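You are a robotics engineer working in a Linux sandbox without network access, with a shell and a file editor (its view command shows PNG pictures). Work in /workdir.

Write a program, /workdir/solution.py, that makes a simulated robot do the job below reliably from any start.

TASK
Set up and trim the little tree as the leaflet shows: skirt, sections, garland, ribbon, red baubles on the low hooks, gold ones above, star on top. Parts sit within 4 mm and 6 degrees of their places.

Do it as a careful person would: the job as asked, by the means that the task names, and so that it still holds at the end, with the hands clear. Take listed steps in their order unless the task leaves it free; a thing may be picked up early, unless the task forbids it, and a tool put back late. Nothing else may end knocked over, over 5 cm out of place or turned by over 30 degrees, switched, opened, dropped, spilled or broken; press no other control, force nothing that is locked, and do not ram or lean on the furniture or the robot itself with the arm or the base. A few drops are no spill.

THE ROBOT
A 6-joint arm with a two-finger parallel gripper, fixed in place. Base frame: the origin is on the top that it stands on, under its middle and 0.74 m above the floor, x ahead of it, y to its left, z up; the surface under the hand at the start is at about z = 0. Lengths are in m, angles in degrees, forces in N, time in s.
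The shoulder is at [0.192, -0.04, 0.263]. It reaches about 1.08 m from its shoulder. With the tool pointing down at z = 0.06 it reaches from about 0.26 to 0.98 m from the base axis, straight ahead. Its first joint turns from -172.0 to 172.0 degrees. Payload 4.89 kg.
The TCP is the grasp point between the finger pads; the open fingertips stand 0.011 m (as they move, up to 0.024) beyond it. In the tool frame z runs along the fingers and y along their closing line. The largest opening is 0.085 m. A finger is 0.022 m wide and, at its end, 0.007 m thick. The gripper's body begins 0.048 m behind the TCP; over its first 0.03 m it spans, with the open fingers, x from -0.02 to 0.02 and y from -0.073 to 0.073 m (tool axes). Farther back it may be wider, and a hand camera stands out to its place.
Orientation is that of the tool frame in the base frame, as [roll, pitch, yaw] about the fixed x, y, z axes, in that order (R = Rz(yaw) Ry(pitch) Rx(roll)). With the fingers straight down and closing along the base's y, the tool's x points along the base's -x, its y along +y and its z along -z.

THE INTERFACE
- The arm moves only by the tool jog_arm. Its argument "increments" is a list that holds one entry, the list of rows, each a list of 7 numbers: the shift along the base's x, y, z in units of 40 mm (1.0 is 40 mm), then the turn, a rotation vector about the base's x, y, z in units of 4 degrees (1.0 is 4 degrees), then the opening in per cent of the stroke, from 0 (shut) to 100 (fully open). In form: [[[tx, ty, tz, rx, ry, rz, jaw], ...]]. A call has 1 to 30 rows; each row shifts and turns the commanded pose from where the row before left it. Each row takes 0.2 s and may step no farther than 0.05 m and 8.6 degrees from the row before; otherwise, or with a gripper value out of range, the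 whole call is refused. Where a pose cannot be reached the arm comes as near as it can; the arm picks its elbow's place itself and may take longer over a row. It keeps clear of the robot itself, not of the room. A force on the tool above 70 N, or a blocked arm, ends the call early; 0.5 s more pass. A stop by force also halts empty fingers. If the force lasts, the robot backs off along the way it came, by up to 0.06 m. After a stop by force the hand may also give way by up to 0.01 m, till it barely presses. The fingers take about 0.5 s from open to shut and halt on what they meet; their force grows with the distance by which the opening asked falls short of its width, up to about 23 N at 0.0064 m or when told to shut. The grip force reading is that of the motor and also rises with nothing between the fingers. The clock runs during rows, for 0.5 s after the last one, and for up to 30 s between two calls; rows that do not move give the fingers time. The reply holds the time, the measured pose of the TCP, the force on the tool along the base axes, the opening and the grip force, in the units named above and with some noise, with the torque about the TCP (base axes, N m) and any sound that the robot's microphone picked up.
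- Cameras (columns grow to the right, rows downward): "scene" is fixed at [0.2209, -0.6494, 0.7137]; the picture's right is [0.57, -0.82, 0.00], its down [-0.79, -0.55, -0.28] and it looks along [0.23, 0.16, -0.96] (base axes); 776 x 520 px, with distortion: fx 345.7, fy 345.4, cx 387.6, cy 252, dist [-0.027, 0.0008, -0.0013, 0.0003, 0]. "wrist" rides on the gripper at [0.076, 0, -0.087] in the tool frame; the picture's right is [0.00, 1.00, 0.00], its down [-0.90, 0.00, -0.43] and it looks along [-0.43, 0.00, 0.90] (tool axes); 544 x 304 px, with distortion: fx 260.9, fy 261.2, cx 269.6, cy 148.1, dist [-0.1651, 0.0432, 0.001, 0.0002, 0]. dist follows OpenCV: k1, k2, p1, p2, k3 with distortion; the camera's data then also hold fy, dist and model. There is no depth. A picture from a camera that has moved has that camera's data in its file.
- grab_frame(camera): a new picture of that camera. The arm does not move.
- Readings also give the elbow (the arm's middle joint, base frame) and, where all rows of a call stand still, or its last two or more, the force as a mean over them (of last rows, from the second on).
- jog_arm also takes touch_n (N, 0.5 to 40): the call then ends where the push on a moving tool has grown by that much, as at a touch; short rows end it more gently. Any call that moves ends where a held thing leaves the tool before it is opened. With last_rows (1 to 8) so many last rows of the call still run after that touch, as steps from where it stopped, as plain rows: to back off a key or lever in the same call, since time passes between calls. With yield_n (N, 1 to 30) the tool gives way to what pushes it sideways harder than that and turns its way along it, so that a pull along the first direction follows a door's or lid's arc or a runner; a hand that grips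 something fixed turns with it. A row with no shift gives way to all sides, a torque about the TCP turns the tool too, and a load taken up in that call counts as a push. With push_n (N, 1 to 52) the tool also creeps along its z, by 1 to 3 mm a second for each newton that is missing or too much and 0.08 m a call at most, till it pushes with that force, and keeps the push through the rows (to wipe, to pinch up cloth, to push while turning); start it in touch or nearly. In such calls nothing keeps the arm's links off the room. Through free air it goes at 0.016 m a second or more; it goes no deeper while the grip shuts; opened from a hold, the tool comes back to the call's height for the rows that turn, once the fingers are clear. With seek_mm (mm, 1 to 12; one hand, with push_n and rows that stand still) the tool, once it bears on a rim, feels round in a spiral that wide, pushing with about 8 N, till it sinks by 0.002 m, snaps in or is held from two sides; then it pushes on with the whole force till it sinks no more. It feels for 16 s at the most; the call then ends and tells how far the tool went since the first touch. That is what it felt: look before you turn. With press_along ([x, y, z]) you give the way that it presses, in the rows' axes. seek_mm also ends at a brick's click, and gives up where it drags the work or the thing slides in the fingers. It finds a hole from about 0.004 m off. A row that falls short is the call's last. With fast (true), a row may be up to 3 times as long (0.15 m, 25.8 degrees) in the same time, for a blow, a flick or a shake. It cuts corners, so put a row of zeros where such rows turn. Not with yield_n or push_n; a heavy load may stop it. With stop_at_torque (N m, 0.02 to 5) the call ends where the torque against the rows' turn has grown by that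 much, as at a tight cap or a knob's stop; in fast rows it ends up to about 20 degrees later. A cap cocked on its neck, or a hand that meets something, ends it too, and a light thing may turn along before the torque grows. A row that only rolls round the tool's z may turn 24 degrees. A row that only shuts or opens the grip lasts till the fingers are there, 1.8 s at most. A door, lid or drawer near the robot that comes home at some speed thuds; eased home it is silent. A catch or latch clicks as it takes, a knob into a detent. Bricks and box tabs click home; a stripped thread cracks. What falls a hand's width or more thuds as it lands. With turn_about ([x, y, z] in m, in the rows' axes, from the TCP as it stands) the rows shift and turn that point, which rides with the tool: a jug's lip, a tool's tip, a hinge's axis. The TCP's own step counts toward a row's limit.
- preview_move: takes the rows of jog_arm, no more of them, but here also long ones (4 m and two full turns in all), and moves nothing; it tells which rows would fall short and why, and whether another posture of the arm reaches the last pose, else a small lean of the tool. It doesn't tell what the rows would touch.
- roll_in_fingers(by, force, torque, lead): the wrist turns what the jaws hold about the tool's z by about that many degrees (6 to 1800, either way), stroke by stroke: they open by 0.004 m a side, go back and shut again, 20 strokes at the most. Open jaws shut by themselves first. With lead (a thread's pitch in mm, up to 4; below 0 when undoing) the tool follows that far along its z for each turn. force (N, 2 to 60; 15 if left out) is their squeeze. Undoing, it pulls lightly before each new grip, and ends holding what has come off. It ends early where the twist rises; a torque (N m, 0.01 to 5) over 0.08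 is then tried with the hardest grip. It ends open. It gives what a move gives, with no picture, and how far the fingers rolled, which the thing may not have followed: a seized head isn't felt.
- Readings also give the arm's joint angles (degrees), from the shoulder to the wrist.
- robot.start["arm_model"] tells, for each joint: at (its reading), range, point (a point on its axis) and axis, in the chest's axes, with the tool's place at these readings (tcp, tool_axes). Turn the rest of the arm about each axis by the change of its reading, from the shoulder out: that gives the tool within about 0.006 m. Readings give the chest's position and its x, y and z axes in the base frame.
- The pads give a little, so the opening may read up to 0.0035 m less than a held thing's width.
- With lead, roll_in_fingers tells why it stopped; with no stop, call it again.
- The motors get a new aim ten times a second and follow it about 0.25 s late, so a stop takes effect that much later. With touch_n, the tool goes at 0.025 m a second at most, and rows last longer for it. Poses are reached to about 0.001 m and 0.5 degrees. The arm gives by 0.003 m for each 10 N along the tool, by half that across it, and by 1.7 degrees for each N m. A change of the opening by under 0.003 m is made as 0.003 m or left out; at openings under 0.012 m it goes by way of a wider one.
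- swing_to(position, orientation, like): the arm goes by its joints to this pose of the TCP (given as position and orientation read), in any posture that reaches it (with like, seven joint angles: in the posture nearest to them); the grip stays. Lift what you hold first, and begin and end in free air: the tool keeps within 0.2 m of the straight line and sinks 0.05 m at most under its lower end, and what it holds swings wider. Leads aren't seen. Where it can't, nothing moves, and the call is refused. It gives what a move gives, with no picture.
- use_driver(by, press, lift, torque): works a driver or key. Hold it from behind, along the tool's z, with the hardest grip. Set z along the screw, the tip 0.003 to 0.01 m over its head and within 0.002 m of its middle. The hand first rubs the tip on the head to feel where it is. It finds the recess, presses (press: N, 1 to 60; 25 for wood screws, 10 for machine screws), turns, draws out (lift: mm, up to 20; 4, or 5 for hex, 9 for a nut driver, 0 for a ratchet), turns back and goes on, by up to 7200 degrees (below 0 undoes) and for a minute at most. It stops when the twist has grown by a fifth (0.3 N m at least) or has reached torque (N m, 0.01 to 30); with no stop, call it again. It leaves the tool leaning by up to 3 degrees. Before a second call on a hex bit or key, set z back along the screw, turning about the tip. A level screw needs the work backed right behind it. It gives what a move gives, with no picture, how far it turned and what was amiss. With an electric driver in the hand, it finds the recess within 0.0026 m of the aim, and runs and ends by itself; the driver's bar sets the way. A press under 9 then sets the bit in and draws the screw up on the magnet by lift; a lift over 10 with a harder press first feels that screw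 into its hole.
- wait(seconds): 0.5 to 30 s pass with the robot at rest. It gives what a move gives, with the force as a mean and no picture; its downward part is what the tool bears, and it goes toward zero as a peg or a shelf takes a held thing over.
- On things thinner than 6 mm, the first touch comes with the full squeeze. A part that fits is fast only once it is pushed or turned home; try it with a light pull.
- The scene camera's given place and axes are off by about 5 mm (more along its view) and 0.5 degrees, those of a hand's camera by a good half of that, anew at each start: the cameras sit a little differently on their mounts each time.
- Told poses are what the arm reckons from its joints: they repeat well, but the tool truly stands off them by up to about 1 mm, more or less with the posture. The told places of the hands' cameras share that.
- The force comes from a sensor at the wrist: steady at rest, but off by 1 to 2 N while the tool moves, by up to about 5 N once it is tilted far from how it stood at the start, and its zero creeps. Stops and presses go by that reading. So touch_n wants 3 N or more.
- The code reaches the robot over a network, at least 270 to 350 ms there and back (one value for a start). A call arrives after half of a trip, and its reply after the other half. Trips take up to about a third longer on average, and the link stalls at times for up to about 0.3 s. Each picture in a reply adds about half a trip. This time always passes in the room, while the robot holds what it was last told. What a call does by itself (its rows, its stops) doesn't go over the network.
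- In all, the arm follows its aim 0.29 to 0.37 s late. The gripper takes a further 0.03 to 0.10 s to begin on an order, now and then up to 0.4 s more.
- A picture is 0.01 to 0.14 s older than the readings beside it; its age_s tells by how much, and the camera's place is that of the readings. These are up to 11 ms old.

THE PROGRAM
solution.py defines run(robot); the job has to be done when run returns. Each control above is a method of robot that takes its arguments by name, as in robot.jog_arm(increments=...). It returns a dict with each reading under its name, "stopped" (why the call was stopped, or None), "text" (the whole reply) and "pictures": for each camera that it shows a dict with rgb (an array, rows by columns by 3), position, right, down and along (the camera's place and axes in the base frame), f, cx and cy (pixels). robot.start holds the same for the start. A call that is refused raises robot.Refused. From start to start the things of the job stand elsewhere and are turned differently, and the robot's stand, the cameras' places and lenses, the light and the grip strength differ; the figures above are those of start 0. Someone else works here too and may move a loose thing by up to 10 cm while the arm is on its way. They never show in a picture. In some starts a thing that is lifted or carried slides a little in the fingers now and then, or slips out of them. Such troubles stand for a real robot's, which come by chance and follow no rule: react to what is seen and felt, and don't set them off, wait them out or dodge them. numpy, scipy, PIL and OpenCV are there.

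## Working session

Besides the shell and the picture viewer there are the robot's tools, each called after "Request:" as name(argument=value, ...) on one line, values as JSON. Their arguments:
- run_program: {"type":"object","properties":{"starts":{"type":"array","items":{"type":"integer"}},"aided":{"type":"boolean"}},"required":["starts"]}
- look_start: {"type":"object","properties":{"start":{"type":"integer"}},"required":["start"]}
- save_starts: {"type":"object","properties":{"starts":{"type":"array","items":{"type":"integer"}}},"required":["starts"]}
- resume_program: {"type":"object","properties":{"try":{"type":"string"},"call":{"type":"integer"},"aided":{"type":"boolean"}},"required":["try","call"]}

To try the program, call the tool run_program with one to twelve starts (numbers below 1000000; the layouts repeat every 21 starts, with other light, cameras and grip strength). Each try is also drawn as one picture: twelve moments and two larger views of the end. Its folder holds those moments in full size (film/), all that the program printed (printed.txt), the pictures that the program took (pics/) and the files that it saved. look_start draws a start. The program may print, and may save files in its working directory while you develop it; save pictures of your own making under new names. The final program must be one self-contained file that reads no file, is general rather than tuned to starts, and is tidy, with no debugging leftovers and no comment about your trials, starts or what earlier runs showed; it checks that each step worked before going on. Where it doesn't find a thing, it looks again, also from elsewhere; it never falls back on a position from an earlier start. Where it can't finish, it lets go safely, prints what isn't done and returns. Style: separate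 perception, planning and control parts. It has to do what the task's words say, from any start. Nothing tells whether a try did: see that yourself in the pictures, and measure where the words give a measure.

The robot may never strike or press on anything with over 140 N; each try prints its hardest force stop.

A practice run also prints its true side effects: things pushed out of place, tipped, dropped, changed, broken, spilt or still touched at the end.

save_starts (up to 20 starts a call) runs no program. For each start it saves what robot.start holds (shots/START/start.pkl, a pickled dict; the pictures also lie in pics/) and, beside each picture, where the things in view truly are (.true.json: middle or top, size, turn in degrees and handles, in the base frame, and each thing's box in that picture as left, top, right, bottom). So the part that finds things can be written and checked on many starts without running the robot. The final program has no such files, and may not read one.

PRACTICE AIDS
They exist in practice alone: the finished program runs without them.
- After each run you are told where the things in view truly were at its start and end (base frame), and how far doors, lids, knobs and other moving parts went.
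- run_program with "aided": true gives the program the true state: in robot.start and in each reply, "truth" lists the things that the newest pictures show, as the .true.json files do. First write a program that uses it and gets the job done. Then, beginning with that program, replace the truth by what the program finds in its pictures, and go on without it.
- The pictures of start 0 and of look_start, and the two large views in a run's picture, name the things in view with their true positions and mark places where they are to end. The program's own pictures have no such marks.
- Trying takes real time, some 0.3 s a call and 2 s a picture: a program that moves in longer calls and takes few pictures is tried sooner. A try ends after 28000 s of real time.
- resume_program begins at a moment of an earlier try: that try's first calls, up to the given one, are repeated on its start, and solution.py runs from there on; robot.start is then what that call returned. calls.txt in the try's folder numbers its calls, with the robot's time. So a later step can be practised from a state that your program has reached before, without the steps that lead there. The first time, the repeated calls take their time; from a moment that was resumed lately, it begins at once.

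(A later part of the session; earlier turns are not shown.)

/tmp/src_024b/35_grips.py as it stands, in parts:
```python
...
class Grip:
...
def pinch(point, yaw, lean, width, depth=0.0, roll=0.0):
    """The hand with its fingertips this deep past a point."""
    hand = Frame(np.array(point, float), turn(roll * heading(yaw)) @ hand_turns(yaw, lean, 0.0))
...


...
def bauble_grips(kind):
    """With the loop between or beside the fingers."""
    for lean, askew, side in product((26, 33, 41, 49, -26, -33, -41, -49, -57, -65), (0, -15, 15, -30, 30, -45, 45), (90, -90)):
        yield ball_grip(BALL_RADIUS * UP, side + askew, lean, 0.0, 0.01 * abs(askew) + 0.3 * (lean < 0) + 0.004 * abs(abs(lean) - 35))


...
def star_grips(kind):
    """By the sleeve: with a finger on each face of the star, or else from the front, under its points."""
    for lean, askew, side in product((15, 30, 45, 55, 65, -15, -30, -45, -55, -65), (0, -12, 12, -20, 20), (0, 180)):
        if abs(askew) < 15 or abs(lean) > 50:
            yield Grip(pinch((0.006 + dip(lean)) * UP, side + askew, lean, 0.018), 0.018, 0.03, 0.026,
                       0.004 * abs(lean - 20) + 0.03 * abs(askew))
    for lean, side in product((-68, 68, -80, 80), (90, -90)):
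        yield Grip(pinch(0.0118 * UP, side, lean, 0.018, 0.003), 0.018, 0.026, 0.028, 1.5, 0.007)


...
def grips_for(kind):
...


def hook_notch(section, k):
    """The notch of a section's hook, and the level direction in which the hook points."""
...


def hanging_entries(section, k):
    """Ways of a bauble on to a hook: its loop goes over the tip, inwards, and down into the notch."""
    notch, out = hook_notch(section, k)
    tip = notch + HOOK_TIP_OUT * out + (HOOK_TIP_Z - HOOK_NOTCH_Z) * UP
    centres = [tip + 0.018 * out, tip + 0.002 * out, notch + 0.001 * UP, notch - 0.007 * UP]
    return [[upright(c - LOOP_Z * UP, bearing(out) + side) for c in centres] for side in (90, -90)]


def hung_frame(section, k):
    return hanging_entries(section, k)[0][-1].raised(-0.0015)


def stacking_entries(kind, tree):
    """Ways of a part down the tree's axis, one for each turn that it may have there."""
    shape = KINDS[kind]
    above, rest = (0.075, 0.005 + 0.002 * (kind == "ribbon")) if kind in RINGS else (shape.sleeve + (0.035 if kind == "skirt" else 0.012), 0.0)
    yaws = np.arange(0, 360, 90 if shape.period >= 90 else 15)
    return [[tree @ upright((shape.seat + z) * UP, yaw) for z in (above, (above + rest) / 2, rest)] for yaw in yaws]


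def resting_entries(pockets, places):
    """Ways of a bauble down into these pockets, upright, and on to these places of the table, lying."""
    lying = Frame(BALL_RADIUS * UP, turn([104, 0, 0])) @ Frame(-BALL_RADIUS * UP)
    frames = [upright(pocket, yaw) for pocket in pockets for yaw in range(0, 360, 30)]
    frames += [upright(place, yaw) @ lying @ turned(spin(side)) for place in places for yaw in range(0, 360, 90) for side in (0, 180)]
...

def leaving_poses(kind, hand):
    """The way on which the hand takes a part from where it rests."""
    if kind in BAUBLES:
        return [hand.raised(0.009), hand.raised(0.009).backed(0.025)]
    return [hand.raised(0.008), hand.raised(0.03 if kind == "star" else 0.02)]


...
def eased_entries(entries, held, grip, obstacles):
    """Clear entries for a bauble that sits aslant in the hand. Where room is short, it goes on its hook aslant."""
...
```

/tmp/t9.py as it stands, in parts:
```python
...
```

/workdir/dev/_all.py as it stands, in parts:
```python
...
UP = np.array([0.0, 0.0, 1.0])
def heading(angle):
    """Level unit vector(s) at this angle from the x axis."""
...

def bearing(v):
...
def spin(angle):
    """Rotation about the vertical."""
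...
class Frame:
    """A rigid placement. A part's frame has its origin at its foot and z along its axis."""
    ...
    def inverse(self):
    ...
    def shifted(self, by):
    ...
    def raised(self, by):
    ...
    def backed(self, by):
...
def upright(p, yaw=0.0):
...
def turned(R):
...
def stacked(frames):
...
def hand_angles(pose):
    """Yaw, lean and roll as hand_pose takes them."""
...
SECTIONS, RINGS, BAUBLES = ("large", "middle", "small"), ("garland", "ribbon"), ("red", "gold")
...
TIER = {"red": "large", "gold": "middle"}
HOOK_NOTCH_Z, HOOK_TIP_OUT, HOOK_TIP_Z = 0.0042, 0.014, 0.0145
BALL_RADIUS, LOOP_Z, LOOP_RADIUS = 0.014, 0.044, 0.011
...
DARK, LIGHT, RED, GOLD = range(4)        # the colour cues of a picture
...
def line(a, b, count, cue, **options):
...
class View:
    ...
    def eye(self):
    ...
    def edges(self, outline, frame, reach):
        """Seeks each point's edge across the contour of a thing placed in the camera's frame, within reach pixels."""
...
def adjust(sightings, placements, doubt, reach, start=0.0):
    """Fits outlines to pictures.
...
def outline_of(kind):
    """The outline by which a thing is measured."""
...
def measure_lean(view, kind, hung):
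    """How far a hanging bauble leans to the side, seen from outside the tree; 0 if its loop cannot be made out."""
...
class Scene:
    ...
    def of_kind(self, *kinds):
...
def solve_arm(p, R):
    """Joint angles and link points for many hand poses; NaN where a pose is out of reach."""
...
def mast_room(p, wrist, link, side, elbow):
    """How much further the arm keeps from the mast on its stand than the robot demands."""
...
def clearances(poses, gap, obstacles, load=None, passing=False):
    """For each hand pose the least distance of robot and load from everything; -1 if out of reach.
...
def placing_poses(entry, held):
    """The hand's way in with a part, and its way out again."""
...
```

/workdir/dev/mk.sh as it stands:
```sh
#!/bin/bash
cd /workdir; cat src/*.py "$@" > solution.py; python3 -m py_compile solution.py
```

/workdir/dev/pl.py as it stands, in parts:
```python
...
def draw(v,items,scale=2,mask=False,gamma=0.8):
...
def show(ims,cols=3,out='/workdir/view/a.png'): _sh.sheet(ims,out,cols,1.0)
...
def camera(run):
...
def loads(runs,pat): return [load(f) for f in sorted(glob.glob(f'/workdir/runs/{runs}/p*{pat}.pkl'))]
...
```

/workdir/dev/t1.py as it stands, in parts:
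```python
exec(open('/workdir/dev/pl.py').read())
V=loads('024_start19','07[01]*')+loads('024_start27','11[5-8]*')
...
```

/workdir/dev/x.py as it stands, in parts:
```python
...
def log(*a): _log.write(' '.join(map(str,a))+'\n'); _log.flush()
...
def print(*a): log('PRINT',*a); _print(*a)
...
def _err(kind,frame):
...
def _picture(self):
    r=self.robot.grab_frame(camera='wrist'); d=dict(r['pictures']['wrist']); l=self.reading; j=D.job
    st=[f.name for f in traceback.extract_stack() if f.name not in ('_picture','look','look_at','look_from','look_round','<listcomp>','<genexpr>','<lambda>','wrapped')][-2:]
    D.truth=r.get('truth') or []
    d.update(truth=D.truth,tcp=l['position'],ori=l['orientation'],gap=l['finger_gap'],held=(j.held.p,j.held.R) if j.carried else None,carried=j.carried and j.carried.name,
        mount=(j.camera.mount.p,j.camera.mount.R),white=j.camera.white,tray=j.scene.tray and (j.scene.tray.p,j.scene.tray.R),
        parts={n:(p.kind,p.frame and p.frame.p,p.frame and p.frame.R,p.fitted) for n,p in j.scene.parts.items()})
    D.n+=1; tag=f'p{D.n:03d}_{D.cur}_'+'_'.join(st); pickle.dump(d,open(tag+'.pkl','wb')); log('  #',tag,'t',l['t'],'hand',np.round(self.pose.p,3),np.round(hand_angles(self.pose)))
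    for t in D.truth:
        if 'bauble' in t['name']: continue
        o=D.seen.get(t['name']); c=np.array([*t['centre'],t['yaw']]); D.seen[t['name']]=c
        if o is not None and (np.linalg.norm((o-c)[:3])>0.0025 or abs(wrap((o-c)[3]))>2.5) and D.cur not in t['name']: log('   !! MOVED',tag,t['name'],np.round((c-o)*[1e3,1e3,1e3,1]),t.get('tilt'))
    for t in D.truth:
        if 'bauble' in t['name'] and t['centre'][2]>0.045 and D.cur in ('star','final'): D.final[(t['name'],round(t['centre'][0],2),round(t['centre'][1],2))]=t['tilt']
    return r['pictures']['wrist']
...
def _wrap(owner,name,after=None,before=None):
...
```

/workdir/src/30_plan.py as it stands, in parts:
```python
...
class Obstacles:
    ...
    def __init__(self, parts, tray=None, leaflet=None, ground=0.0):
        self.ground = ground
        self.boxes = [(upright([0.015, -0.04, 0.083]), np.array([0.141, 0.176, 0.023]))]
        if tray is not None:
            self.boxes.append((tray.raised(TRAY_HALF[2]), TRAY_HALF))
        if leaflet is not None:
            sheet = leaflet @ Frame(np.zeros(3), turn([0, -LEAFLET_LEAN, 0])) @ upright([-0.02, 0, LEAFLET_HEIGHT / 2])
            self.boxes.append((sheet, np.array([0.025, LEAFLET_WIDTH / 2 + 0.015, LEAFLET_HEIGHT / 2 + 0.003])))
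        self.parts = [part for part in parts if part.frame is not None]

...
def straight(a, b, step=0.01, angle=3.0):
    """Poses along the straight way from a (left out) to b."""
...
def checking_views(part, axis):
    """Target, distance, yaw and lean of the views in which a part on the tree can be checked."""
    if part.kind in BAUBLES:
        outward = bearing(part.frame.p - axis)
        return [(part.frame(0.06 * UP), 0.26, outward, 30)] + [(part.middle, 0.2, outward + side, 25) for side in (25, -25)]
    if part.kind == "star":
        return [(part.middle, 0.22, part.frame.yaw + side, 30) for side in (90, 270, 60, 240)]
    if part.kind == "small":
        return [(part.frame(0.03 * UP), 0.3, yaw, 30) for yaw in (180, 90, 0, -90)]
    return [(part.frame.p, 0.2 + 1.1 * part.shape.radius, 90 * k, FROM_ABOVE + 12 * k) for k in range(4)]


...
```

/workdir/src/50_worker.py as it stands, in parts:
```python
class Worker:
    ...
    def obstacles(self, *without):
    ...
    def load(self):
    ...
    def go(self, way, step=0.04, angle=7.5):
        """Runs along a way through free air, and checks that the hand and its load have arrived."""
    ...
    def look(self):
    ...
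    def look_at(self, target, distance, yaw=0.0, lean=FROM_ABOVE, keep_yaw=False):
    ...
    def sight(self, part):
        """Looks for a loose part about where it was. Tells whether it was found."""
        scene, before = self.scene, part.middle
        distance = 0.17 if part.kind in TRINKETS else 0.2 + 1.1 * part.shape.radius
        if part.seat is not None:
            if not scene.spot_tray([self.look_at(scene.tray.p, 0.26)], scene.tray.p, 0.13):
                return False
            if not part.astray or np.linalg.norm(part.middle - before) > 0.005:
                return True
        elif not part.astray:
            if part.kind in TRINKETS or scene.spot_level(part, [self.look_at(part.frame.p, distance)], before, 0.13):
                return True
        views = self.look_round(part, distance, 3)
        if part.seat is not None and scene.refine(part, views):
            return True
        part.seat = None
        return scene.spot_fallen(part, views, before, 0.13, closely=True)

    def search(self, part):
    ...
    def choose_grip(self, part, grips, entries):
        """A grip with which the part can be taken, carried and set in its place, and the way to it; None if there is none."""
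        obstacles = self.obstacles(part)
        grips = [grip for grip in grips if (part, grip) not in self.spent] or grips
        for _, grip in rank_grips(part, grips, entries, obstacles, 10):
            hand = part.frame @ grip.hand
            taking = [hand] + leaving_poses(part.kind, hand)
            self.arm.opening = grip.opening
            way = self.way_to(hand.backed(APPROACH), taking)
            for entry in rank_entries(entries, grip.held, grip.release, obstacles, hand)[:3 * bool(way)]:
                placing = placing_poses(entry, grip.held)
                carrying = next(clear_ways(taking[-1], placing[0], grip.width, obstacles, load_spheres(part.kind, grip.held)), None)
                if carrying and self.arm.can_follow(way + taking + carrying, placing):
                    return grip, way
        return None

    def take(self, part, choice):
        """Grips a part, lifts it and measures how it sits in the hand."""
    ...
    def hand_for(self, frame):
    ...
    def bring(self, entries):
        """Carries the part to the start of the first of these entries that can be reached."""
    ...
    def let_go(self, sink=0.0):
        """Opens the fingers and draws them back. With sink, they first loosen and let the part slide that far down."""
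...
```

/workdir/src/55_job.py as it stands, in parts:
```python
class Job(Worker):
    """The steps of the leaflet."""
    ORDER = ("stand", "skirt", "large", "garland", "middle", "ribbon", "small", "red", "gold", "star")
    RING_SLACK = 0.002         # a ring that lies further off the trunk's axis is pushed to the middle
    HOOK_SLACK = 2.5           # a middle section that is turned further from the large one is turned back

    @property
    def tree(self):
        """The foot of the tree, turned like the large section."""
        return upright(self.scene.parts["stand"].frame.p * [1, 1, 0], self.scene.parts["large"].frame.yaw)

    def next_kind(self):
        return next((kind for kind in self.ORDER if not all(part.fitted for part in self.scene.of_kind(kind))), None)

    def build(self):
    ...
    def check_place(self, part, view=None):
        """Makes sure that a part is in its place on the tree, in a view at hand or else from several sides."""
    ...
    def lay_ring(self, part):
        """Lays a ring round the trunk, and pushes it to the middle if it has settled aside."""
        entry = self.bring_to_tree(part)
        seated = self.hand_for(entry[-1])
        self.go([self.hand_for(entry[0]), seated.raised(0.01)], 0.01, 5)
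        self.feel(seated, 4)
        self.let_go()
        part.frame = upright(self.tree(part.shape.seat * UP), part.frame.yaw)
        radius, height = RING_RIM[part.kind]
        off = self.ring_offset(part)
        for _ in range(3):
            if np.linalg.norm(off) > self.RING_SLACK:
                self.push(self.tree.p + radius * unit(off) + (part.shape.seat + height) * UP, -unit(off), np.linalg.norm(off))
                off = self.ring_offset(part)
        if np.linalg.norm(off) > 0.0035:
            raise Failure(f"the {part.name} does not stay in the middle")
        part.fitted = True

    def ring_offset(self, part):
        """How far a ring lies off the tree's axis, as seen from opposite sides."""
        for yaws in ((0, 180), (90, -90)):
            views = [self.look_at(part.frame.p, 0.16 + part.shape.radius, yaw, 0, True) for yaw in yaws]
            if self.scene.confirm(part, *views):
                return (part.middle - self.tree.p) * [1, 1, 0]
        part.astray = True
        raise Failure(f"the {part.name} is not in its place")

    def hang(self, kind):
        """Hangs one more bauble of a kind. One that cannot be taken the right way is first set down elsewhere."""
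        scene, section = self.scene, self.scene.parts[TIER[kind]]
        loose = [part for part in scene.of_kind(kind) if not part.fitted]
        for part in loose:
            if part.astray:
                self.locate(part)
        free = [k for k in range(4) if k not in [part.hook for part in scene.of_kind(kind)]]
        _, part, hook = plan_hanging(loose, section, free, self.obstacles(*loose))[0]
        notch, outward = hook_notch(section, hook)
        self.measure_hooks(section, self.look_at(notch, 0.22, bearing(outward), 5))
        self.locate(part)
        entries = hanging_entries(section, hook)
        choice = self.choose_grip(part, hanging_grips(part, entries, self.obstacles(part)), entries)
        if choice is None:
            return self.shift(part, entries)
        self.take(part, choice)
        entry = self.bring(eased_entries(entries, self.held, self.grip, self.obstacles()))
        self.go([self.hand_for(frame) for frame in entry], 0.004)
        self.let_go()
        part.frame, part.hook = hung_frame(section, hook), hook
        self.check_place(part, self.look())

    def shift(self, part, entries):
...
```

```bash
cd /workdir && python3 - <<'E'
def sub(f,a,b,n=1):
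    s=open(f).read(); assert s.count(a)>=1,(f,a); open(f,'w').write(s.replace(a,b) if n==0 else s.replace(a,b,n))
sub('src/35_grips.py','''def hanging_entries(section, k):
    """Ways of a bauble on to a hook: its loop goes over the tip, inwards, and down into the notch."""
    notch, out = hook_notch(section, k)
    tip = notch + HOOK_TIP_OUT * out + (HOOK_TIP_Z - HOOK_NOTCH_Z) * UP
    centres = [tip + 0.018 * out, tip + 0.002 * out, notch + 0.001 * UP, notch - 0.007 * UP]
    return [[upright(c - LOOP_Z * UP, bearing(out) + side) for c in centres] for side in (90, -90)]


def hung_frame(section, k):
    return hanging_entries(section, k)[0][-1].raised(-0.0015)
''','''def hung_frame(section, k):
    """A bauble on a hook, with its y pointing inwards."""
    notch, out = hook_notch(section, k)
    return upright(notch - (LOOP_Z + 0.0085) * UP, bearing(out) + 90)


def threading_shifts(out):
    """Where a bauble passes, from its place on a hook that points out: its loop goes over the tip, inwards, and down."""
    return [along * out + up * UP for along, up in ((0.032, 0.0188), (0.016, 0.0188), (0, 0.0095), (0, 0.0015))]


def hanging_entries(section, k):
    """Ways of a bauble on to a hook, one for each way round."""
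    hung = hung_frame(section, k)
    return [[hung.shifted(shift) @ turned(spin(side)) for shift in threading_shifts(-hung.R[:, 1])] for side in (0, 180)]
''')
sub('src/35_grips.py','''def leaving_poses(kind, hand):
    """The way on which the hand takes a part from where it rests."""
    if kind in BAUBLES:
        return [hand.raised(0.009), hand.raised(0.009).backed(0.025)]
    return [hand.raised(0.008), hand.raised(0.03 if kind == "star" else 0.02)]
''','''def leaving_poses(part, hand):
    """The way on which the hand takes a part from where it rests."""
    if part.hook is not None:
        return [hand.shifted(shift) for shift in threading_shifts(-heading(part.frame.yaw + 90))[-2::-1]]
    if part.kind in BAUBLES:
        return [hand.raised(0.009), hand.raised(0.009).backed(0.025)]
    return [hand.raised(0.008), hand.raised(0.03 if part.kind == "star" else 0.02)]
''')
sub('src/35_grips.py','leaving_poses(part.kind, hand)','leaving_poses(part, hand)')
sub('src/50_worker.py','leaving_poses(part.kind, hand)','leaving_poses(part, hand)')
sub('src/50_worker.py','''        part.seat = None
        self.go(leaving_poses(part.kind, arm.aim), 0.01)
''','''        leaving = leaving_poses(part, arm.aim)
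        part.seat, part.hook, part.fitted = None, None, False
        self.go(leaving, 0.006)
''')
sub('src/35_grips.py','''0.01 * abs(askew) + 0.3 * (lean < 0) + 0.004 * abs(abs(lean) - 35))''','''cost)''')
sub('src/35_grips.py','''    """With the loop between or beside the fingers."""
    for lean, askew, side in product((26, 33, 41, 49, -26, -33, -41, -49, -57, -65), (0, -15, 15, -30, 30, -45, 45), (90, -90)):
''','''    """With the loop between or beside the fingers. Those in which the camera sees the loop edge on cost most."""
    for lean, askew, side in product((26, 33, 41, 49, -26, -33, -41, -49, -57, -65), (0, -15, 15, -30, 30, -45, 45), (90, -90)):
        cost = 0.01 * abs(askew) + 0.004 * abs(abs(lean) - 35) + 0.3 * (lean < 0) + 0.4 * (-45 < lean < -30)
''')
sub('src/55_job.py','''        self.take(part, choice)
        entry = self.bring(eased_entries(entries, self.held, self.grip, self.obstacles()))
        self.go([self.hand_for(frame) for frame in entry], 0.004)
        self.let_go()
        part.frame, part.hook = hung_frame(section, hook), hook
        self.check_place(part, self.look())
''','''        for _ in range(3):
            self.take(part, choice)
            lean = self.hook_on(section, hook)
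            choice = abs(lean) > self.LEAN_SLACK and self.choose_grip(part, grips_for(kind), entries)
            if not choice:
                return

    def hook_on(self, section, hook):
        """Puts the carried bauble on a hook. Tells how far it leans to the side there."""
        part, hung = self.carried, hung_frame(section, hook)
        entry = self.bring(eased_entries(hanging_entries(section, hook), self.held, self.grip, self.obstacles()))
        self.go([self.hand_for(frame) for frame in entry], 0.004)
        self.let_go()
        part.frame, part.hook = hung, hook
        view = self.look_at(*checking_views(part, self.tree.p)[0])
        self.check_place(part, view)
        return measure_lean(view, part.kind, hung)
''')
sub('src/55_job.py','''    HOOK_SLACK = 2.5           # a middle section that is turned further from the large one is turned back
''','''    HOOK_SLACK = 2.5           # a middle section that is turned further from the large one is turned back
    LEAN_SLACK = 4.5           # a bauble that leans further on its hook is hung again
''')
sub('src/55_job.py','''        """Hangs one more bauble of a kind. One that cannot be taken the right way is first set down elsewhere."""''','''        """Hangs one more bauble of a kind, straight. One that cannot be taken the right way is first set down elsewhere."""''')
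sub('src/30_plan.py','[(part.frame(0.06 * UP), 0.26, outward, 30)]','[(part.frame(0.05 * UP), 0.22, outward, 30)]')
E
cat >> dev/x.py <<'E'
_wrap(G,'measure_lean',lambda r,v,k,h:log('NOTE lean' if abs(r)>3 else '     lean','%.1f'%r,_err(k,h)))
E
cat > dev/rs.py <<'E'
"""usage: rs.py run picture-number : writes dev/state.py, prints the call to resume at"""
exec(open('/workdir/dev/pl.py').read())
import re
run,n=sys.argv[1],int(sys.argv[2])
f=glob.glob(f'/workdir/runs/{run}/p{n:03d}_*.pkl')[0]; d=pickle.load(open(f,'rb'))
first=pickle.load(open(sorted(glob.glob(f'/workdir/runs/{run}/p*_skirt_*.pkl'))[0],'rb'))
leaf=[l for l in open(f'/workdir/runs/{run}/log.txt') if l.startswith('leaflet (')][0]
nums=[float(x) for x in re.findall(r'-?\d+\.\d*(?:e-?\d+)?',leaf)]
S=dict(parts={k:(v[1].tolist(),v[2].tolist(),bool(v[3])) for k,v in d['parts'].items()},tray=[a.tolist() for a in d['tray']],mount=[a.tolist() for a in d['mount']],white=d['white'].tolist(),leaflet=nums,
  places=[first['parts'][k][1].tolist() for k in ('skirt','large','garland','middle','ribbon','small') if d['parts'][k][3]])
open('/workdir/dev/state.py','w').write('STATE='+repr(S)+'''
def _restore(r,job,robot):
    S=STATE; sc=job.scene; F=lambda a:Frame(np.array(a[0]),np.array(a[1]))
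    sc.tray=F(S['tray']); job.camera.mount=F(S['mount']); job.camera.white=np.array(S['white']); sc.leaflet=upright(S['leaflet'][:3],S['leaflet'][3]); sc.places=[np.array(p) for p in S['places']]
    for k,v in S['parts'].items():
        p=sc.parts[k]; p.frame=F(v); p.fitted=v[2]
        if p.seat is not None and np.linalg.norm((sc.tray@p.seat).p-p.frame.p)>0.004: p.seat=None
    for p in sc.of_kind(*BAUBLES):
        if p.fitted: p.hook=min(range(4),key=lambda k:np.linalg.norm(hung_frame(sc.parts[TIER[p.kind]],k).p-p.frame.p))
_wrap(Job,'__init__',_restore)
''')
calls=[l.split() for l in open(f'/workdir/runs/{run}/calls.txt') if 'grab_frame' in l and l[0].isdigit()]
print(f.split('/')[-1],'resume at call',int(calls[n-1][0])-1,calls[n-1])
E
python3 dev/rs.py 025_start9 111; head -3 runs/025_start9/calls.txt
```

```text
p111_star_fit_align_hooks.pkl resume at call 462 ['463', '1025.9', 's', 'grab_frame']
1 2.0 s jog_arm
2 2.4 s preview_move
3 5.8 s jog_arm
```

```bash
cd /workdir && python3 - <<'E'
def sub(f,a,b,n=1):
    s=open(f).read(); assert s.count(a)>=1,(f,a); open(f,'w').write(s.replace(a,b) if n==0 else s.replace(a,b,n))
sub('src/35_grips.py','''    for lean, side in product((-68, 68, -80, 80), (90, -90)):
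        yield Grip(pinch(0.0118 * UP, side, lean, 0.018, 0.003), 0.018, 0.026, 0.028, 1.5, 0.007)
''','''    for lean, side in product((0, 15, -15, 30, -30, 45, -45), (90, -90)):
        yield Grip(pinch(0.0573 * UP, side, lean, 0.057, 0.009), 0.057, 0.072, 0.07, 1.0 + 0.004 * abs(lean))
''')
E
python3 /tmp/t9.py; dev/mk.sh dev/x.py dev/state.py; python3 -c "
import json;print([t for t in json.load(open('/workdir/shots/9/pics/000_scene.true.json'))['things'] if 'star' in t['name']])"
```

```text
leaflet (array([ 0.0958, -0.8763,  0.    ]), -3.0000000000000004)

[-90.  45.   0.] -0.0058 [ inf 0.14 0.14 0.14] [-53.  16. 151. 139. 127. 130.] [0.1033]
[ 90. -45.   0.] -0.0058 [0.14 0.14 0.14 0.14] [-53.  16. 151. 139. 127. -50.] [0.1033]
[ 0.1684 -0.1757  0.01  ] 96.23668718624037
[{'name': 'star topper', 'centre': [0.167, -0.175, 0.049], 'size': [0.057, 0.018, 0.078], 'yaw': 96.0, 'tilt': 0, 'foot_top_z': [0.01, 0.088], 'box': [497, 210, 521, 229]}]
```

Request:
resume_program(try="025_start9", call=462, aided=true)

```text
start 9: the program ran to its end; ended at 1427 s after 247 calls; force stops 0; side effects: none; picture: runs/026_start9/film.png
truly, at the start (base frame, m): little tree stand middle [0.292, -0.491, 0.047], turned 113.0 degrees; mini red bauble middle [0.21, -0.36, 0.034], turned 96.0 degrees; mini red bauble middle [0.206, -0.314, 0.034], turned 96.0 degrees; large tree section middle [0.297, -0.923, 0.047], turned 109.0 degrees; mini red bauble middle [0.201, -0.268, 0.034], turned 96.0 degrees; mini red bauble middle [0.196, -0.223, 0.034], turned 96.0 degrees; small tree section middle [0.449, -0.056, 0.05], turned 96.0 degrees; mini gold bauble middle [0.165, -0.365, 0.034], turned 96.0 degrees; mini gold bauble middle [0.16, -0.319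, 0.034], turned 96.0 degrees; wired bead garland middle [0.222, -0.662, 0.005], turned 91.0 degrees; mini gold bauble middle [0.155, -0.273, 0.034], turned 96.0 degrees; mini gold bauble middle [0.15, -0.228, 0.034], turned 96.0 degrees; middle tree section middle [0.405, -0.272, 0.044], turned 86.0 degrees; wired ribbon hoop middle [0.187, -0.064, 0.009], turned 93.0 degrees; star topper middle [0.167, -0.175, 0.049], turned 96.0 degrees; little tree skirt middle [0.431, -0.671, 0.022], turned 89.0 degrees
truly, at the end (base frame, m): mini red bauble middle [0.406, -0.45, 0.051], turned 110.0 degrees; mini red bauble middle [0.334, -0.605, 0.051], turned 22.0 degrees; large tree section middle [0.292, -0.491, 0.117], turned 110.0 degrees; mini red bauble middle [0.179, -0.533, 0.051], turned -71.0 degrees; mini red bauble middle [0.251, -0.378, 0.051], turned -160.0 degrees; small tree section middle [0.292, -0.491, 0.262], turned 103.0 degrees; mini gold bauble middle [0.203, -0.524, 0.125], turned -69.0 degrees; mini gold bauble middle [0.382, -0.458, 0.125], turned 111.0 degrees; wired bead garland middle [0.293, -0.491, 0.109], turned 96.0 degrees; mini gold bauble middle [0.259, -0.401, 0.125], turned -159.0 degrees; mini gold bauble middle [0.325, -0.58, 0.125], turned 19.0 degrees; middle tree section middle [0.292, -0.491, 0.188], turned 110.0 degrees; wired ribbon hoop middle [0.292, -0.492, 0.184], turned -167.0 degrees; star topper middle [0.165, -0.178, 0.049], turned 97.0 degrees; little tree skirt middle [0.293, -0.492, 0.023], turned 93.0 degrees
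Trouble: there is no way to grip the star.
Trouble: there is no way to grip the star.
Trouble: there is no way to grip the star.
Trouble: there is no way to grip the star.
Trouble: there is no way to grip the star.
Trouble: there is no way to grip the star.
Trouble: there is no way to grip the star.
Giving up: the same step keeps failing.
Not in place: star.
```

```bash
cd /workdir && cat > /tmp/tv.py <<'E'
exec(open('/workdir/dev/pl.py').read())
c=np.array([0.015,-0.04,0.083]);h=np.array([0.141,0.176,0.023])
o=None
for z in (-1,1):
    for a,b in (((1,-1),(1,1)),((1,-1),(-1,-1))):
        e=line(c+h*[*a,z],c+h*[*b,z],60,GOLD); o=e if o is None else o+e
V=loads('025_start9','112_star*')+loads('025_start9','*ribbon_locate_sight')[:1]+loads('025_start26','121_*')+loads('025_start26','124_*')
show([draw(v,[(o,Frame(np.zeros(3))),(outline_of('star'),v.parts['star'].frame)],1.3) for v in V],2)
E
python3 /tmp/tv.py; ls runs/025_start9/film | head -20
```

```text
00_0s.png
01_50s.png
02_89s.png
03_156s.png
04_222s.png
05_317s.png
06_446s.png
07_634s.png
08_845s.png
09_1044s.png
10_1225s.png
11_1377s.png
```

View /workdir/view/a.png

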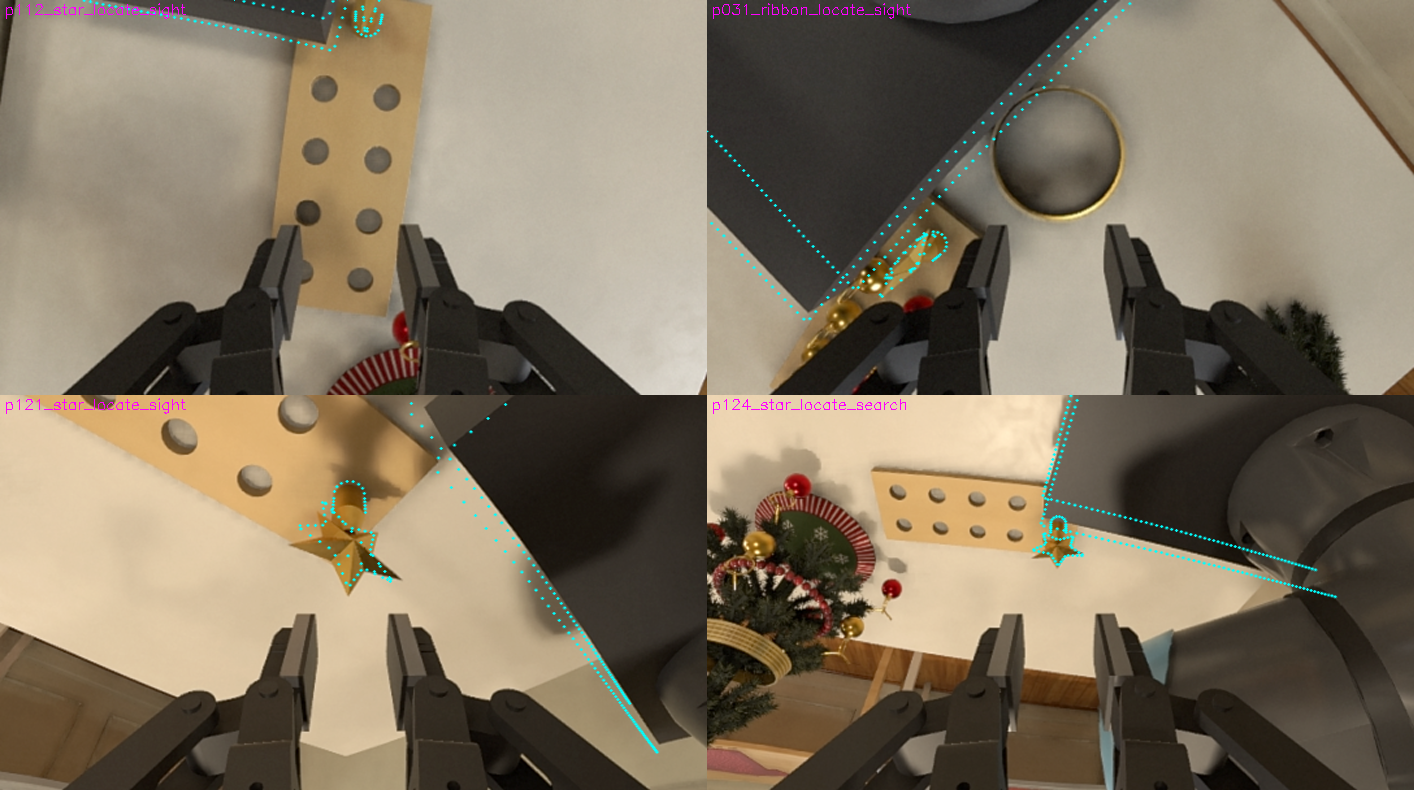

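```bash
cd /workdir && cat > /tmp/tp.py <<'E'
exec(open('/workdir/dev/pl.py').read())
for run in ('025_start9','025_start26','025_start19','025_start7','025_start27'):
    V=[v for v in loads(run,'*') if v.camera.mount.p.any()]
    ex=line([0.152,-0.2,0.104],[0.152,0.1,0.104],60,DARK,inward=np.array([-1.,0,-1]),blunt=0.707)
    exb=line([0.152,-0.2,0.062],[0.152,0.1,0.062],60,DARK,inward=np.array([-1.,0,1]),blunt=0.707)
    ey=line([0.14,-0.212,0.104],[0.0,-0.212,0.104],30,DARK,inward=np.array([0,1.,-1]),blunt=0.707)
    eyb=line([0.14,-0.212,0.062],[0.0,-0.212,0.062],30,DARK,inward=np.array([0,1.,1]),blunt=0.707)
    S=[(v,o,k) for v in V for k,o in enumerate((ex,exb,ey,eyb)) if v.edges(o,v.eye.inverse(),3).sought>8]
    x,c=adjust([(v,o) for v,o,k in S],lambda x:[v.eye.inverse()@Frame(np.array([x[0],x[1],x[2+k%2]])) for v,o,k in S],np.full(4,0.005),10)
    print(run,len(S),np.array([0.152,-0.212,0.104,0.062])+x,c.sum(0))
E
python3 /tmp/tp.py
cat >> /tmp/t9.py <<'E'
g=Grip(pinch(0.0118 * UP, 90, -68, 0.018, 0.003), 0.018, 0.026, 0.028, 1.5, 0.007)
for e in entries:
    P=placing_poses(e,g.held); p,R=stacked(P); a,l=solve_arm(p,R)
    print(np.round(hand_angles(P[0])),clearances(P,g.release,obs),np.round(a[[0,-1]]).tolist(),mast_room(p,*l).min())
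E
python3 /tmp/t9.py | tail -4
```

```text
025_start9 152 [ 0.1521 -0.2159  0.1015  0.0667] [2232.7216 3778.    ]
025_start26 109 [ 0.1512 -0.215   0.1018  0.0675] [1330.6187 3231.    ]
025_start19 90 [ 0.1519 -0.2168  0.1013  0.0673] [1071.9922 2142.    ]
025_start7 91 [ 0.1516 -0.2151  0.1021  0.0676] [1207.4107 2213.    ]
025_start27 59 [ 0.1503 -0.2164  0.1009  0.0681] [ 912.7765 1536.    ]
[110. -68.   0.] [ 0.0189  0.009   0.0083  0.0178 -1.     -1.    ] [[-76.0, 55.0, 32.0, 19.0, 96.0, -2.0], [-76.0, nan, nan, nan, 95.0, -2.0]] nan
[-160.  -68.   -0.] [-1. -1. -1. -1. -1. -1.] [[-54.0, 22.0, 92.0, 80.0, 153.0, -53.0], [-49.0, 27.0, 85.0, 70.0, 150.0, -44.0]] 0.18729811939876465
[-70. -68.   0.] [-1. -1. -1. -1. -1. -1.] [[-87.0, 5.0, 145.0, 217.0, 74.0, 173.0], [-92.0, -2.0, 155.0, 220.0, 70.0, 171.0]] 0.048089038727093206
[ 20. -68.  -0.] [ 0.0193  0.0096  0.009   0.0176 -1.     -1.    ] [[-103.0, 19.0, 93.0, 58.0, 39.0, 30.0], [-108.0, 23.0, 89.0, 54.0, 43.0, 25.0]] 0.0014349565704845912
```

```bash
cd /workdir && python3 - <<'E'
def sub(f,a,b,n=1):
    s=open(f).read(); assert s.count(a)>=1,(f,a); open(f,'w').write(s.replace(a,b) if n==0 else s.replace(a,b,n))
sub('src/30_plan.py','[(upright([0.015, -0.04, 0.083]), np.array([0.141, 0.176, 0.023]))]','[(upright([0.013, -0.04, 0.0845]), np.array([0.1395, 0.177, 0.0185]))]')
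sub('src/35_grips.py','''    for lean, side in product((0, 15, -15, 30, -30, 45, -45), (90, -90)):
        yield Grip(pinch(0.0573 * UP, side, lean, 0.057, 0.009), 0.057, 0.072, 0.07, 1.0 + 0.004 * abs(lean))
''','''    for lean, side, depth in product((0, 15, -15, 30, -30, 45, -45, 60, -60), (90, -90), (0.004, 0.009)):
        yield Grip(pinch(0.0573 * UP, side, lean, 0.057, depth), 0.057, 0.069, 0.069, 1.5 + 0.004 * abs(lean) - 50 * depth)
    for lean, side in product((-68, 68, -80, 80), (90, -90)):
        yield Grip(pinch(0.0118 * UP, side, lean, 0.018, 0.003), 0.018, 0.026, 0.028, 2.5, 0.007)
''')
E
python3 /tmp/t9.py | head -n -4
```

```text
leaflet (array([ 0.0958, -0.8763,  0.    ]), -3.0000000000000004)

[ 12. -45.   0.] -0.0078 [0.88 0.95 0.91 0.94] [-85.  24. 138. 117.  99.  -9.] [0.0769]
[-90.  30.   0.] 0.0011 [ inf 0.14 0.14 0.14] [-62.   6. 158. 151. 118. 114.] [0.1037]
[ 90. -30.   0.] 0.0011 [0.14 0.14 0.14 0.14] [-62.   6. 158. 151. 118. -66.] [0.1037]
[-90.  45.   0.] 0.0012 [ inf 0.14 0.14 0.14] [-52.  15. 150. 137. 127. 131.] [0.1068]
[-90.  45.   0.] -0.0023 [ inf 0.14 0.14 0.14] [-53.  16. 151. 139. 127. 130.] [0.1033]
[ 90. -45.   0.] 0.0012 [0.14 0.14 0.14 0.14] [-52.  15. 150. 137. 127. -49.] [0.1068]
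[ 90. -45.   0.] -0.0023 [0.14 0.14 0.14 0.14] [-53.  16. 151. 139. 127. -50.] [0.1033]
[-90.  60.   0.] 0.0020 [ inf 0.14 0.14  inf] [-46.  25. 142. 120. 133. 147.] [0.1092]
[-90.  60.   0.] -0.0023 [ inf 0.14 0.14 0.14] [-47.  25. 143. 121. 134. 146.] [0.1049]
[ 90. -60.   0.] 0.0020 [inf inf inf inf] [-46.  25. 142. 120. 133. -33.] [0.1092]
[ 90. -60.   0.] -0.0023 [ inf  inf  inf 0.14] [-47.  25. 143. 121. 134. -34.] [0.1049]
[ 90. -68.  -0.] 0.0012 [inf inf inf inf] [-44.  39. 136. 116. 135. -24.] [0.1155]
[ 0.1684 -0.1757  0.01  ] 96.23668718624037
```

```bash
cd /workdir && dev/mk.sh dev/x.py dev/state.py
```

```text
(no output)
```

Request:
resume_program(try="025_start9", call=462, aided=true)

```text
start 9: the program ran to its end; ended at 1476 s after 269 calls; force stops 0; side effects: none; picture: runs/027_start9/film.png
truly, at the start (base frame, m): little tree stand middle [0.292, -0.491, 0.047], turned 113.0 degrees; mini red bauble middle [0.21, -0.36, 0.034], turned 96.0 degrees; mini red bauble middle [0.206, -0.314, 0.034], turned 96.0 degrees; large tree section middle [0.297, -0.923, 0.047], turned 109.0 degrees; mini red bauble middle [0.201, -0.268, 0.034], turned 96.0 degrees; mini red bauble middle [0.196, -0.223, 0.034], turned 96.0 degrees; small tree section middle [0.449, -0.056, 0.05], turned 96.0 degrees; mini gold bauble middle [0.165, -0.365, 0.034], turned 96.0 degrees; mini gold bauble middle [0.16, -0.319, 0.034], turned 96.0 degrees; wired bead garland middle [0.222, -0.662, 0.005], turned 91.0 degrees; mini gold bauble middle [0.155, -0.273, 0.034], turned 96.0 degrees; mini gold bauble middle [0.15, -0.228, 0.034], turned 96.0 degrees; middle tree section middle [0.405, -0.272, 0.044], turned 86.0 degrees; wired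 ribbon hoop middle [0.187, -0.064, 0.009], turned 93.0 degrees; star topper middle [0.167, -0.175, 0.049], turned 96.0 degrees; little tree skirt middle [0.431, -0.671, 0.022], turned 89.0 degrees
truly, at the end (base frame, m): mini red bauble middle [0.406, -0.45, 0.051], turned 110.0 degrees; mini red bauble middle [0.334, -0.605, 0.051], turned 22.0 degrees; large tree section middle [0.292, -0.491, 0.117], turned 110.0 degrees; mini red bauble middle [0.179, -0.533, 0.051], turned -71.0 degrees; mini red bauble middle [0.251, -0.378, 0.051], turned -160.0 degrees; small tree section middle [0.292, -0.491, 0.262], turned 103.0 degrees; mini gold bauble middle [0.203, -0.524, 0.125], turned -69.0 degrees; mini gold bauble middle [0.382, -0.458, 0.125], turned 111.0 degrees; wired bead garland middle [0.293, -0.491, 0.109], turned 96.0 degrees; mini gold bauble middle [0.259, -0.401, 0.125], turned -159.0 degrees; mini gold bauble middle [0.325, -0.58, 0.125], turned 19.0 degrees; middle tree section middle [0.292, -0.491, 0.188], turned 110.0 degrees; wired ribbon hoop middle [0.292, -0.492, 0.184], turned -167.0 degrees; star topper middle [0.159, -0.177, 0.049], turned 99.0 degrees; little tree skirt middle [0.293, -0.492, 0.023], turned 93.0 degrees
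Trouble: the fingers missed the star.
Trouble: there is no way to grip the star.
Trouble: there is no way to grip the star.
Trouble: there is no way to grip the star.
Trouble: there is no way to grip the star.
Trouble: there is no way to grip the star.
Trouble: there is no way to grip the star.
Giving up: the same step keeps failing.
Not in place: star.
```

```bash
cd /workdir && grep -A22 "star_locate" runs/027*/log.txt | cut -c1-200 | head -60
```

```text
  # p010_star_locate_sight t 1074.3 hand [ 0.19  -0.313  0.153] [105. -20.   0.]
     fix tray OK 0.73/147 [ 0.1779 -0.273  -0.    ] yaw 96.5 tilt 0.0  
   grip star [-90.  60.   0.] world [ 7. 60.  0.]
  # p011_star_take_close_on t 1081.4 hand [ 0.219 -0.172  0.098] [ 7. 60.  1.]
     fix star OK 0.72/57 [ 0.167 -0.178  0.01 ] yaw 96.7 tilt 0.0 err 2 -0 -0 y-0 tilt 0/0 
     jog {'touch_n': 5} t 1087.8 [0.181, -0.1763, 0.0755] left [-0.8 -0.2 -0.5] F [4.5, -3.1, -0.2] gap 0.0692 None
PRINT Trouble: the fingers missed the star.
     jog {'touch_n': 10} t 1094.8 [0.2145, -0.1716, 0.0952] left [ 0.7 -0.3  0.4] F [4.3, -3.4, -0.6] gap 0.0692 None
  # p012_star_build_check_tree t 1099.3 hand [ 0.248 -0.491  0.392] [  0. -20.  -0.]
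     fix large OK 0.58/48 [ 0.2941 -0.4904  0.0703] yaw 20.4 tilt 0.0 err 2 1 -0 y0 tilt 0/0 
== star t 1099.3 cpu 3
  # p013_star_check_baubles_check_place t 1110.6 hand [ 0.144 -0.544  0.185] [-160.   20.    0.]
     hung 0.82 [ 1.2  0.1 -0.4] lat -0.8 err 2 1 -1 y1 tilt 1/1
     fix red OK 0.82/65 [ 0.1808 -0.5326  0.0217] yaw -69.6 tilt 0.8 err 2 1 -1 y1 tilt 1/1 
  # p014_star_check_baubles_check_place t 1113.6 hand [ 0.15  -0.545  0.252] [-160.   30.    0.]
     hung 0.64 [ 2.   0.  -0.4] lat -4.3 err 1 -1 -2 y-0 tilt 4/0
     fix gold OK 0.64/65 [ 0.2052 -0.5267  0.0955] yaw -69.1 tilt 4.4 err 1 -1 -2 y-0 tilt 4/0 
  # p015_star_check_baubles_check_place t 1125.8 hand [ 0.368 -0.649  0.178] [-55.  30.   0.]
     hung 0.72 [-1.2 -0.7 -0.9] lat 0.2 err -1 2 -2 y-2 tilt 0/0
     fix red OK 0.72/65 [ 0.3333 -0.6034  0.0212] yaw 19.9 tilt 0.3 err -1 2 -2 y-2 tilt 0/0 
  # p016_star_check_baubles_check_place t 1128.8 hand [ 0.36  -0.627  0.252] [-55.  30.   0.]
     hung 0.63 [-0.8 -1.1 -0.9] lat 1.4 err 1 -1 -2 y2 tilt 1/0
     fix gold OK 0.63/65 [ 0.3253 -0.5812  0.095 ] yaw 21.2 tilt 1.4 err 1 -1 -2 y2 tilt 1/0 
--
  # p022_star_locate_sight t 1155.6 hand [ 0.189 -0.316  0.152] [105. -20.  -0.]
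     fix tray OK 0.72/167 [ 0.1755 -0.2725 -0.    ] yaw 99.3 tilt 0.0  
   grip star None
PRINT Trouble: there is no way to grip the star.
     jog {'touch_n': 10} t 1159.0 [0.1895, -0.3155, 0.1922] left [-0.3 -0.1  0.3] F [-0.8, -0.3, -1.1] gap 0.0692 None
  # p023_star_build_check_tree t 1163.0 hand [ 0.305 -0.534  0.392] [105. -20.   0.]
     fix large OK 0.52/48 [ 0.292  -0.4898  0.0703] yaw 20.5 tilt 0.0 err -0 1 -0 y0 tilt 0/0 
== star t 1163.0 cpu 6
  # p024_star_check_baubles_check_place t 1169.4 hand [ 0.143 -0.546  0.185] [-160.   20.   -0.]
     hung 0.79 [ 1.   0.4 -0.3] lat -1.0 err 1 1 -1 y1 tilt 1/1
     fix red OK 0.79/65 [ 0.1805 -0.5328  0.0218] yaw -69.9 tilt 1.0 err 1 1 -1 y1 tilt 1/1 
  # p025_star_check_baubles_check_place t 1172.5 hand [ 0.15  -0.544  0.252] [-159.   30.    0.]
     hung 0.59 [ 1.7 -0.5 -0.6] lat -4.0 err 0 -1 -2 y-1 tilt 4/0
     fix gold OK 0.59/65 [ 0.2044 -0.5268  0.0952] yaw -70.2 tilt 4.1 err 0 -1 -2 y-1 tilt 4/0 
  # p026_star_check_baubles_check_place t 1184.5 hand [ 0.367 -0.65   0.177] [-55.  30.   0.]
     hung 0.73 [-0.8 -0.4 -0.8] lat 0.3 err -0 2 -2 y-2 tilt 1/0
     fix red OK 0.73/65 [ 0.3333 -0.6031  0.0212] yaw 19.8 tilt 0.6 err -0 2 -2 y-2 tilt 1/0 
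  # p027_star_check_baubles_check_place t 1187.6 hand [ 0.359 -0.628  0.252] [-55.  30.   0.]
     hung 0.64 [-1.4 -1.  -0.8] lat 2.4 err 1 -1 -2 y2 tilt 2/0
     fix gold OK 0.64/65 [ 0.3244 -0.5817  0.095 ] yaw 21.0 tilt 2.4 err 1 -1 -2 y2 tilt 2/0 
  # p028_star_check_baubles_check_place t 1192.5 hand [ 0.436 -0.438  0.251] [20. 30.  0.]
     hung 0.61 [ 0.1 -1.8 -1.1] lat 0.5 err 2 1 -2 y-0 tilt 1/0
     fix gold OK 0.61/65 [ 0.3835 -0.4574  0.0947] yaw 110.8 tilt 0.6 err 2 1 -2 y-0 tilt 1/0 
--
  # p033_star_locate_sight t 1214.2 hand [ 0.187 -0.315  0.152] [105. -20.  -0.]
     fix tray OK 0.71/167 [ 0.1753 -0.2726 -0.    ] yaw 99.3 tilt 0.0  
  # p034_star_locate_sight t 1219.0 hand [ 0.224 -0.215  0.077] [150. -60.  -1.]
  # p035_star_locate_sight t 1223.4 hand [ 0.219 -0.144  0.091] [-150.  -50.    0.]
  # p036_star_locate_sight t 1234.5 hand [ 0.202 -0.166  0.12 ] [15. 50. -0.]
     fix star OK 0.42/197 [ 0.1606 -0.1772  0.01  ] yaw 97.8 tilt 0.0 err 2 -0 -0 y-1 tilt 0/0 
   grip star None
PRINT Trouble: there is no way to grip the star.
     jog {'touch_n': 10} t 1237.8 [0.2022, -0.1663, 0.1601] left [-0.2  0.2  0. ] F [2.9, -2.8, -0.2] gap 0.0692 None
  # p037_star_build_check_tree t 1242.0 hand [ 0.249 -0.502  0.392] [ 15. -20.   0.]
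     fix large OK 0.56/48 [ 0.2939 -0.49    0.0703] yaw 20.4 tilt 0.0 err 2 1 -0 y0 tilt 0/0 
== star t 1242.0 cpu 8
```

```bash
cd /workdir && cat > /tmp/tv.py <<'E'
exec(open('/workdir/dev/pl.py').read())
V=loads('027_start9','011_star*')+loads('025_start26','108_*')+loads('025_start7','*star_take_gauge')+loads('025_start19','*star_take_gauge')
show([draw(v,[],1.3) for v in V],2)
E
python3 /tmp/tv.py; ls runs/027_start9 | grep -v pkl; sed -n 1,5p runs/027_start9/printed.txt; grep -A14 "star_locate" runs/025_start19/log.txt | cut -c1-200;  grep -A14 "star_locate" runs/025_start7/log.txt | cut -c1-200
```

```text
calls.txt
film
film.png
log.txt
pics
printed.txt
solution.py
Trouble: the fingers missed the star.
Trouble: there is no way to grip the star.
Trouble: there is no way to grip the star.
Trouble: there is no way to grip the star.
Trouble: there is no way to grip the star.
  # p122_star_locate_sight t 1040.7 hand [ 0.205 -0.333  0.153] [105. -20.   0.]
     fix tray OK 0.61/143 [ 0.1939 -0.2902 -0.    ] yaw 91.2 tilt 0.0  
   grip star [ -0. -45.   0.] world [ 91. -45.  -0.]
  # p123_star_take_close_on t 1044.4 hand [ 0.193 -0.243  0.073] [ 92. -45.  -0.]
     fix star OK 0.26/49 [ 0.1919 -0.1938  0.01  ] yaw 91.0 tilt 0.0 err 1 -1 -0 y0 tilt 0/0 
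     jog {'touch_n': 5} t 1050.5 [0.192, -0.2109, 0.0414] left [ 0.2  0.  -0.5] F [0.9, 2.0, 1.8] gap 0.0304 None
  # p124_star_take_gauge t 1054.3 hand [ 0.192 -0.211  0.072] [ 91. -45.  -0.]
     fix star OK 0.16/39 [ 0.1921 -0.1937  0.041 ] yaw 91.4 tilt 1.7 err 0 0 -0 y2 tilt 2/1 change [ 0.  -0.2 -0.2] [0.5 1.7 0.2]
  # p125_star_bring_gauge t 1059.7 hand [ 0.319 -0.484  0.359] [111. -47.  -1.]
     fix star OK 0.11/37 [ 0.3136 -0.4677  0.3279] yaw 110.2 tilt 0.4 err 0 0 -0 y8 tilt 0/1 change [-0.9 -0.  -0.3] [-0.1  0.6 -0.1]
     jog {'touch_n': 12} t 1069.7 [0.3193, -0.4834, 0.3248] left [-0.3 -0.3 -7.2] F [0.5, 2.2, 3.2] gap 0.0175 stopped in row 23: the force on the tool changed by as much as was ask
  # p126_star_stack_check_place t 1079.8 hand [ 0.259 -0.488  0.448] [-160.   30.   -0.]
     fix star OK 0.23/57 [ 0.3147 -0.467   0.2946] yaw 110.5 tilt 0.0 err 3 -0 1 y7 tilt 0/0 
== final t 1079.8 cpu 117
     jog {'touch_n': 10} t 1083.0 [0.2588, -0.4875, 0.4871] left [0.  0.  0.5] F [1.2, 0.3, -0.3] gap 0.0261 None
  # p145_star_locate_sight t 1303.8 hand [ 0.19  -0.298  0.152] [165. -20.  -0.]
     fix tray OK 0.71/171 [ 0.1469 -0.2855 -0.    ] yaw 73.8 tilt 0.0  
   grip star [ 90. -68.  -0.] world [164. -68.   0.]
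  # p146_star_take_close_on t 1308.3 hand [ 0.232 -0.21   0.046] [164. -68.   0.]
     fix star OK 0.55/57 [ 0.1737 -0.1937  0.01  ] yaw 72.9 tilt 0.0 err 1 1 -0 y-1 tilt 0/0 
     jog {'touch_n': 5} t 1314.5 [0.1924, -0.1993, 0.0292] left [ 0.1 -0.2  0.5] F [1.1, 0.3, 1.0] gap 0.026 None
  # p147_star_take_gauge t 1318.2 hand [ 0.193 -0.199  0.059] [163. -68.  -0.]
     fix star OK 0.57/38 [ 0.1732 -0.1927  0.04  ] yaw 72.7 tilt 1.3 err 1 1 0 y1 tilt 1/0 change [0.4 0.7 0.8] [ 0.6  1.2 -0.2]
  # p148_star_bring_gauge t 1330.0 hand [ 0.338 -0.488  0.346] [ -7. -67.  -3.]
     fix star OK 0.21/37 [ 0.3566 -0.4913  0.3269] yaw -99.8 tilt 1.3 err -2 0 -0 y1 tilt 1/1 change [-0.5 -1.7 -0.1] [-0.5 -1.1 -0. ]
     jog {'touch_n': 12} t 1339.9 [0.3408, -0.4897, 0.3132] left [ 0.3  0.7 -7.1] F [2.9, -2.6, 2.3] gap 0.018 stopped in row 23: the force on the tool changed by as much as was ask
     jog {'touch_n': 5} t 1343.6 [0.3413, -0.4893, 0.3056] left [-0.5 -0.4  0.6] F [2.6, -3.1, 0.9] gap 0.0213 None
  # p149_star_stack_check_place t 1353.2 hand [ 0.416 -0.502  0.448] [-10.  30.  -0.]
     fix star OK 0.56/57 [ 0.3604 -0.4919  0.2933] yaw -99.3 tilt 0.0 err -1 1 -1 y2 tilt 0/0 
== final t 1353.2 cpu 101
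```

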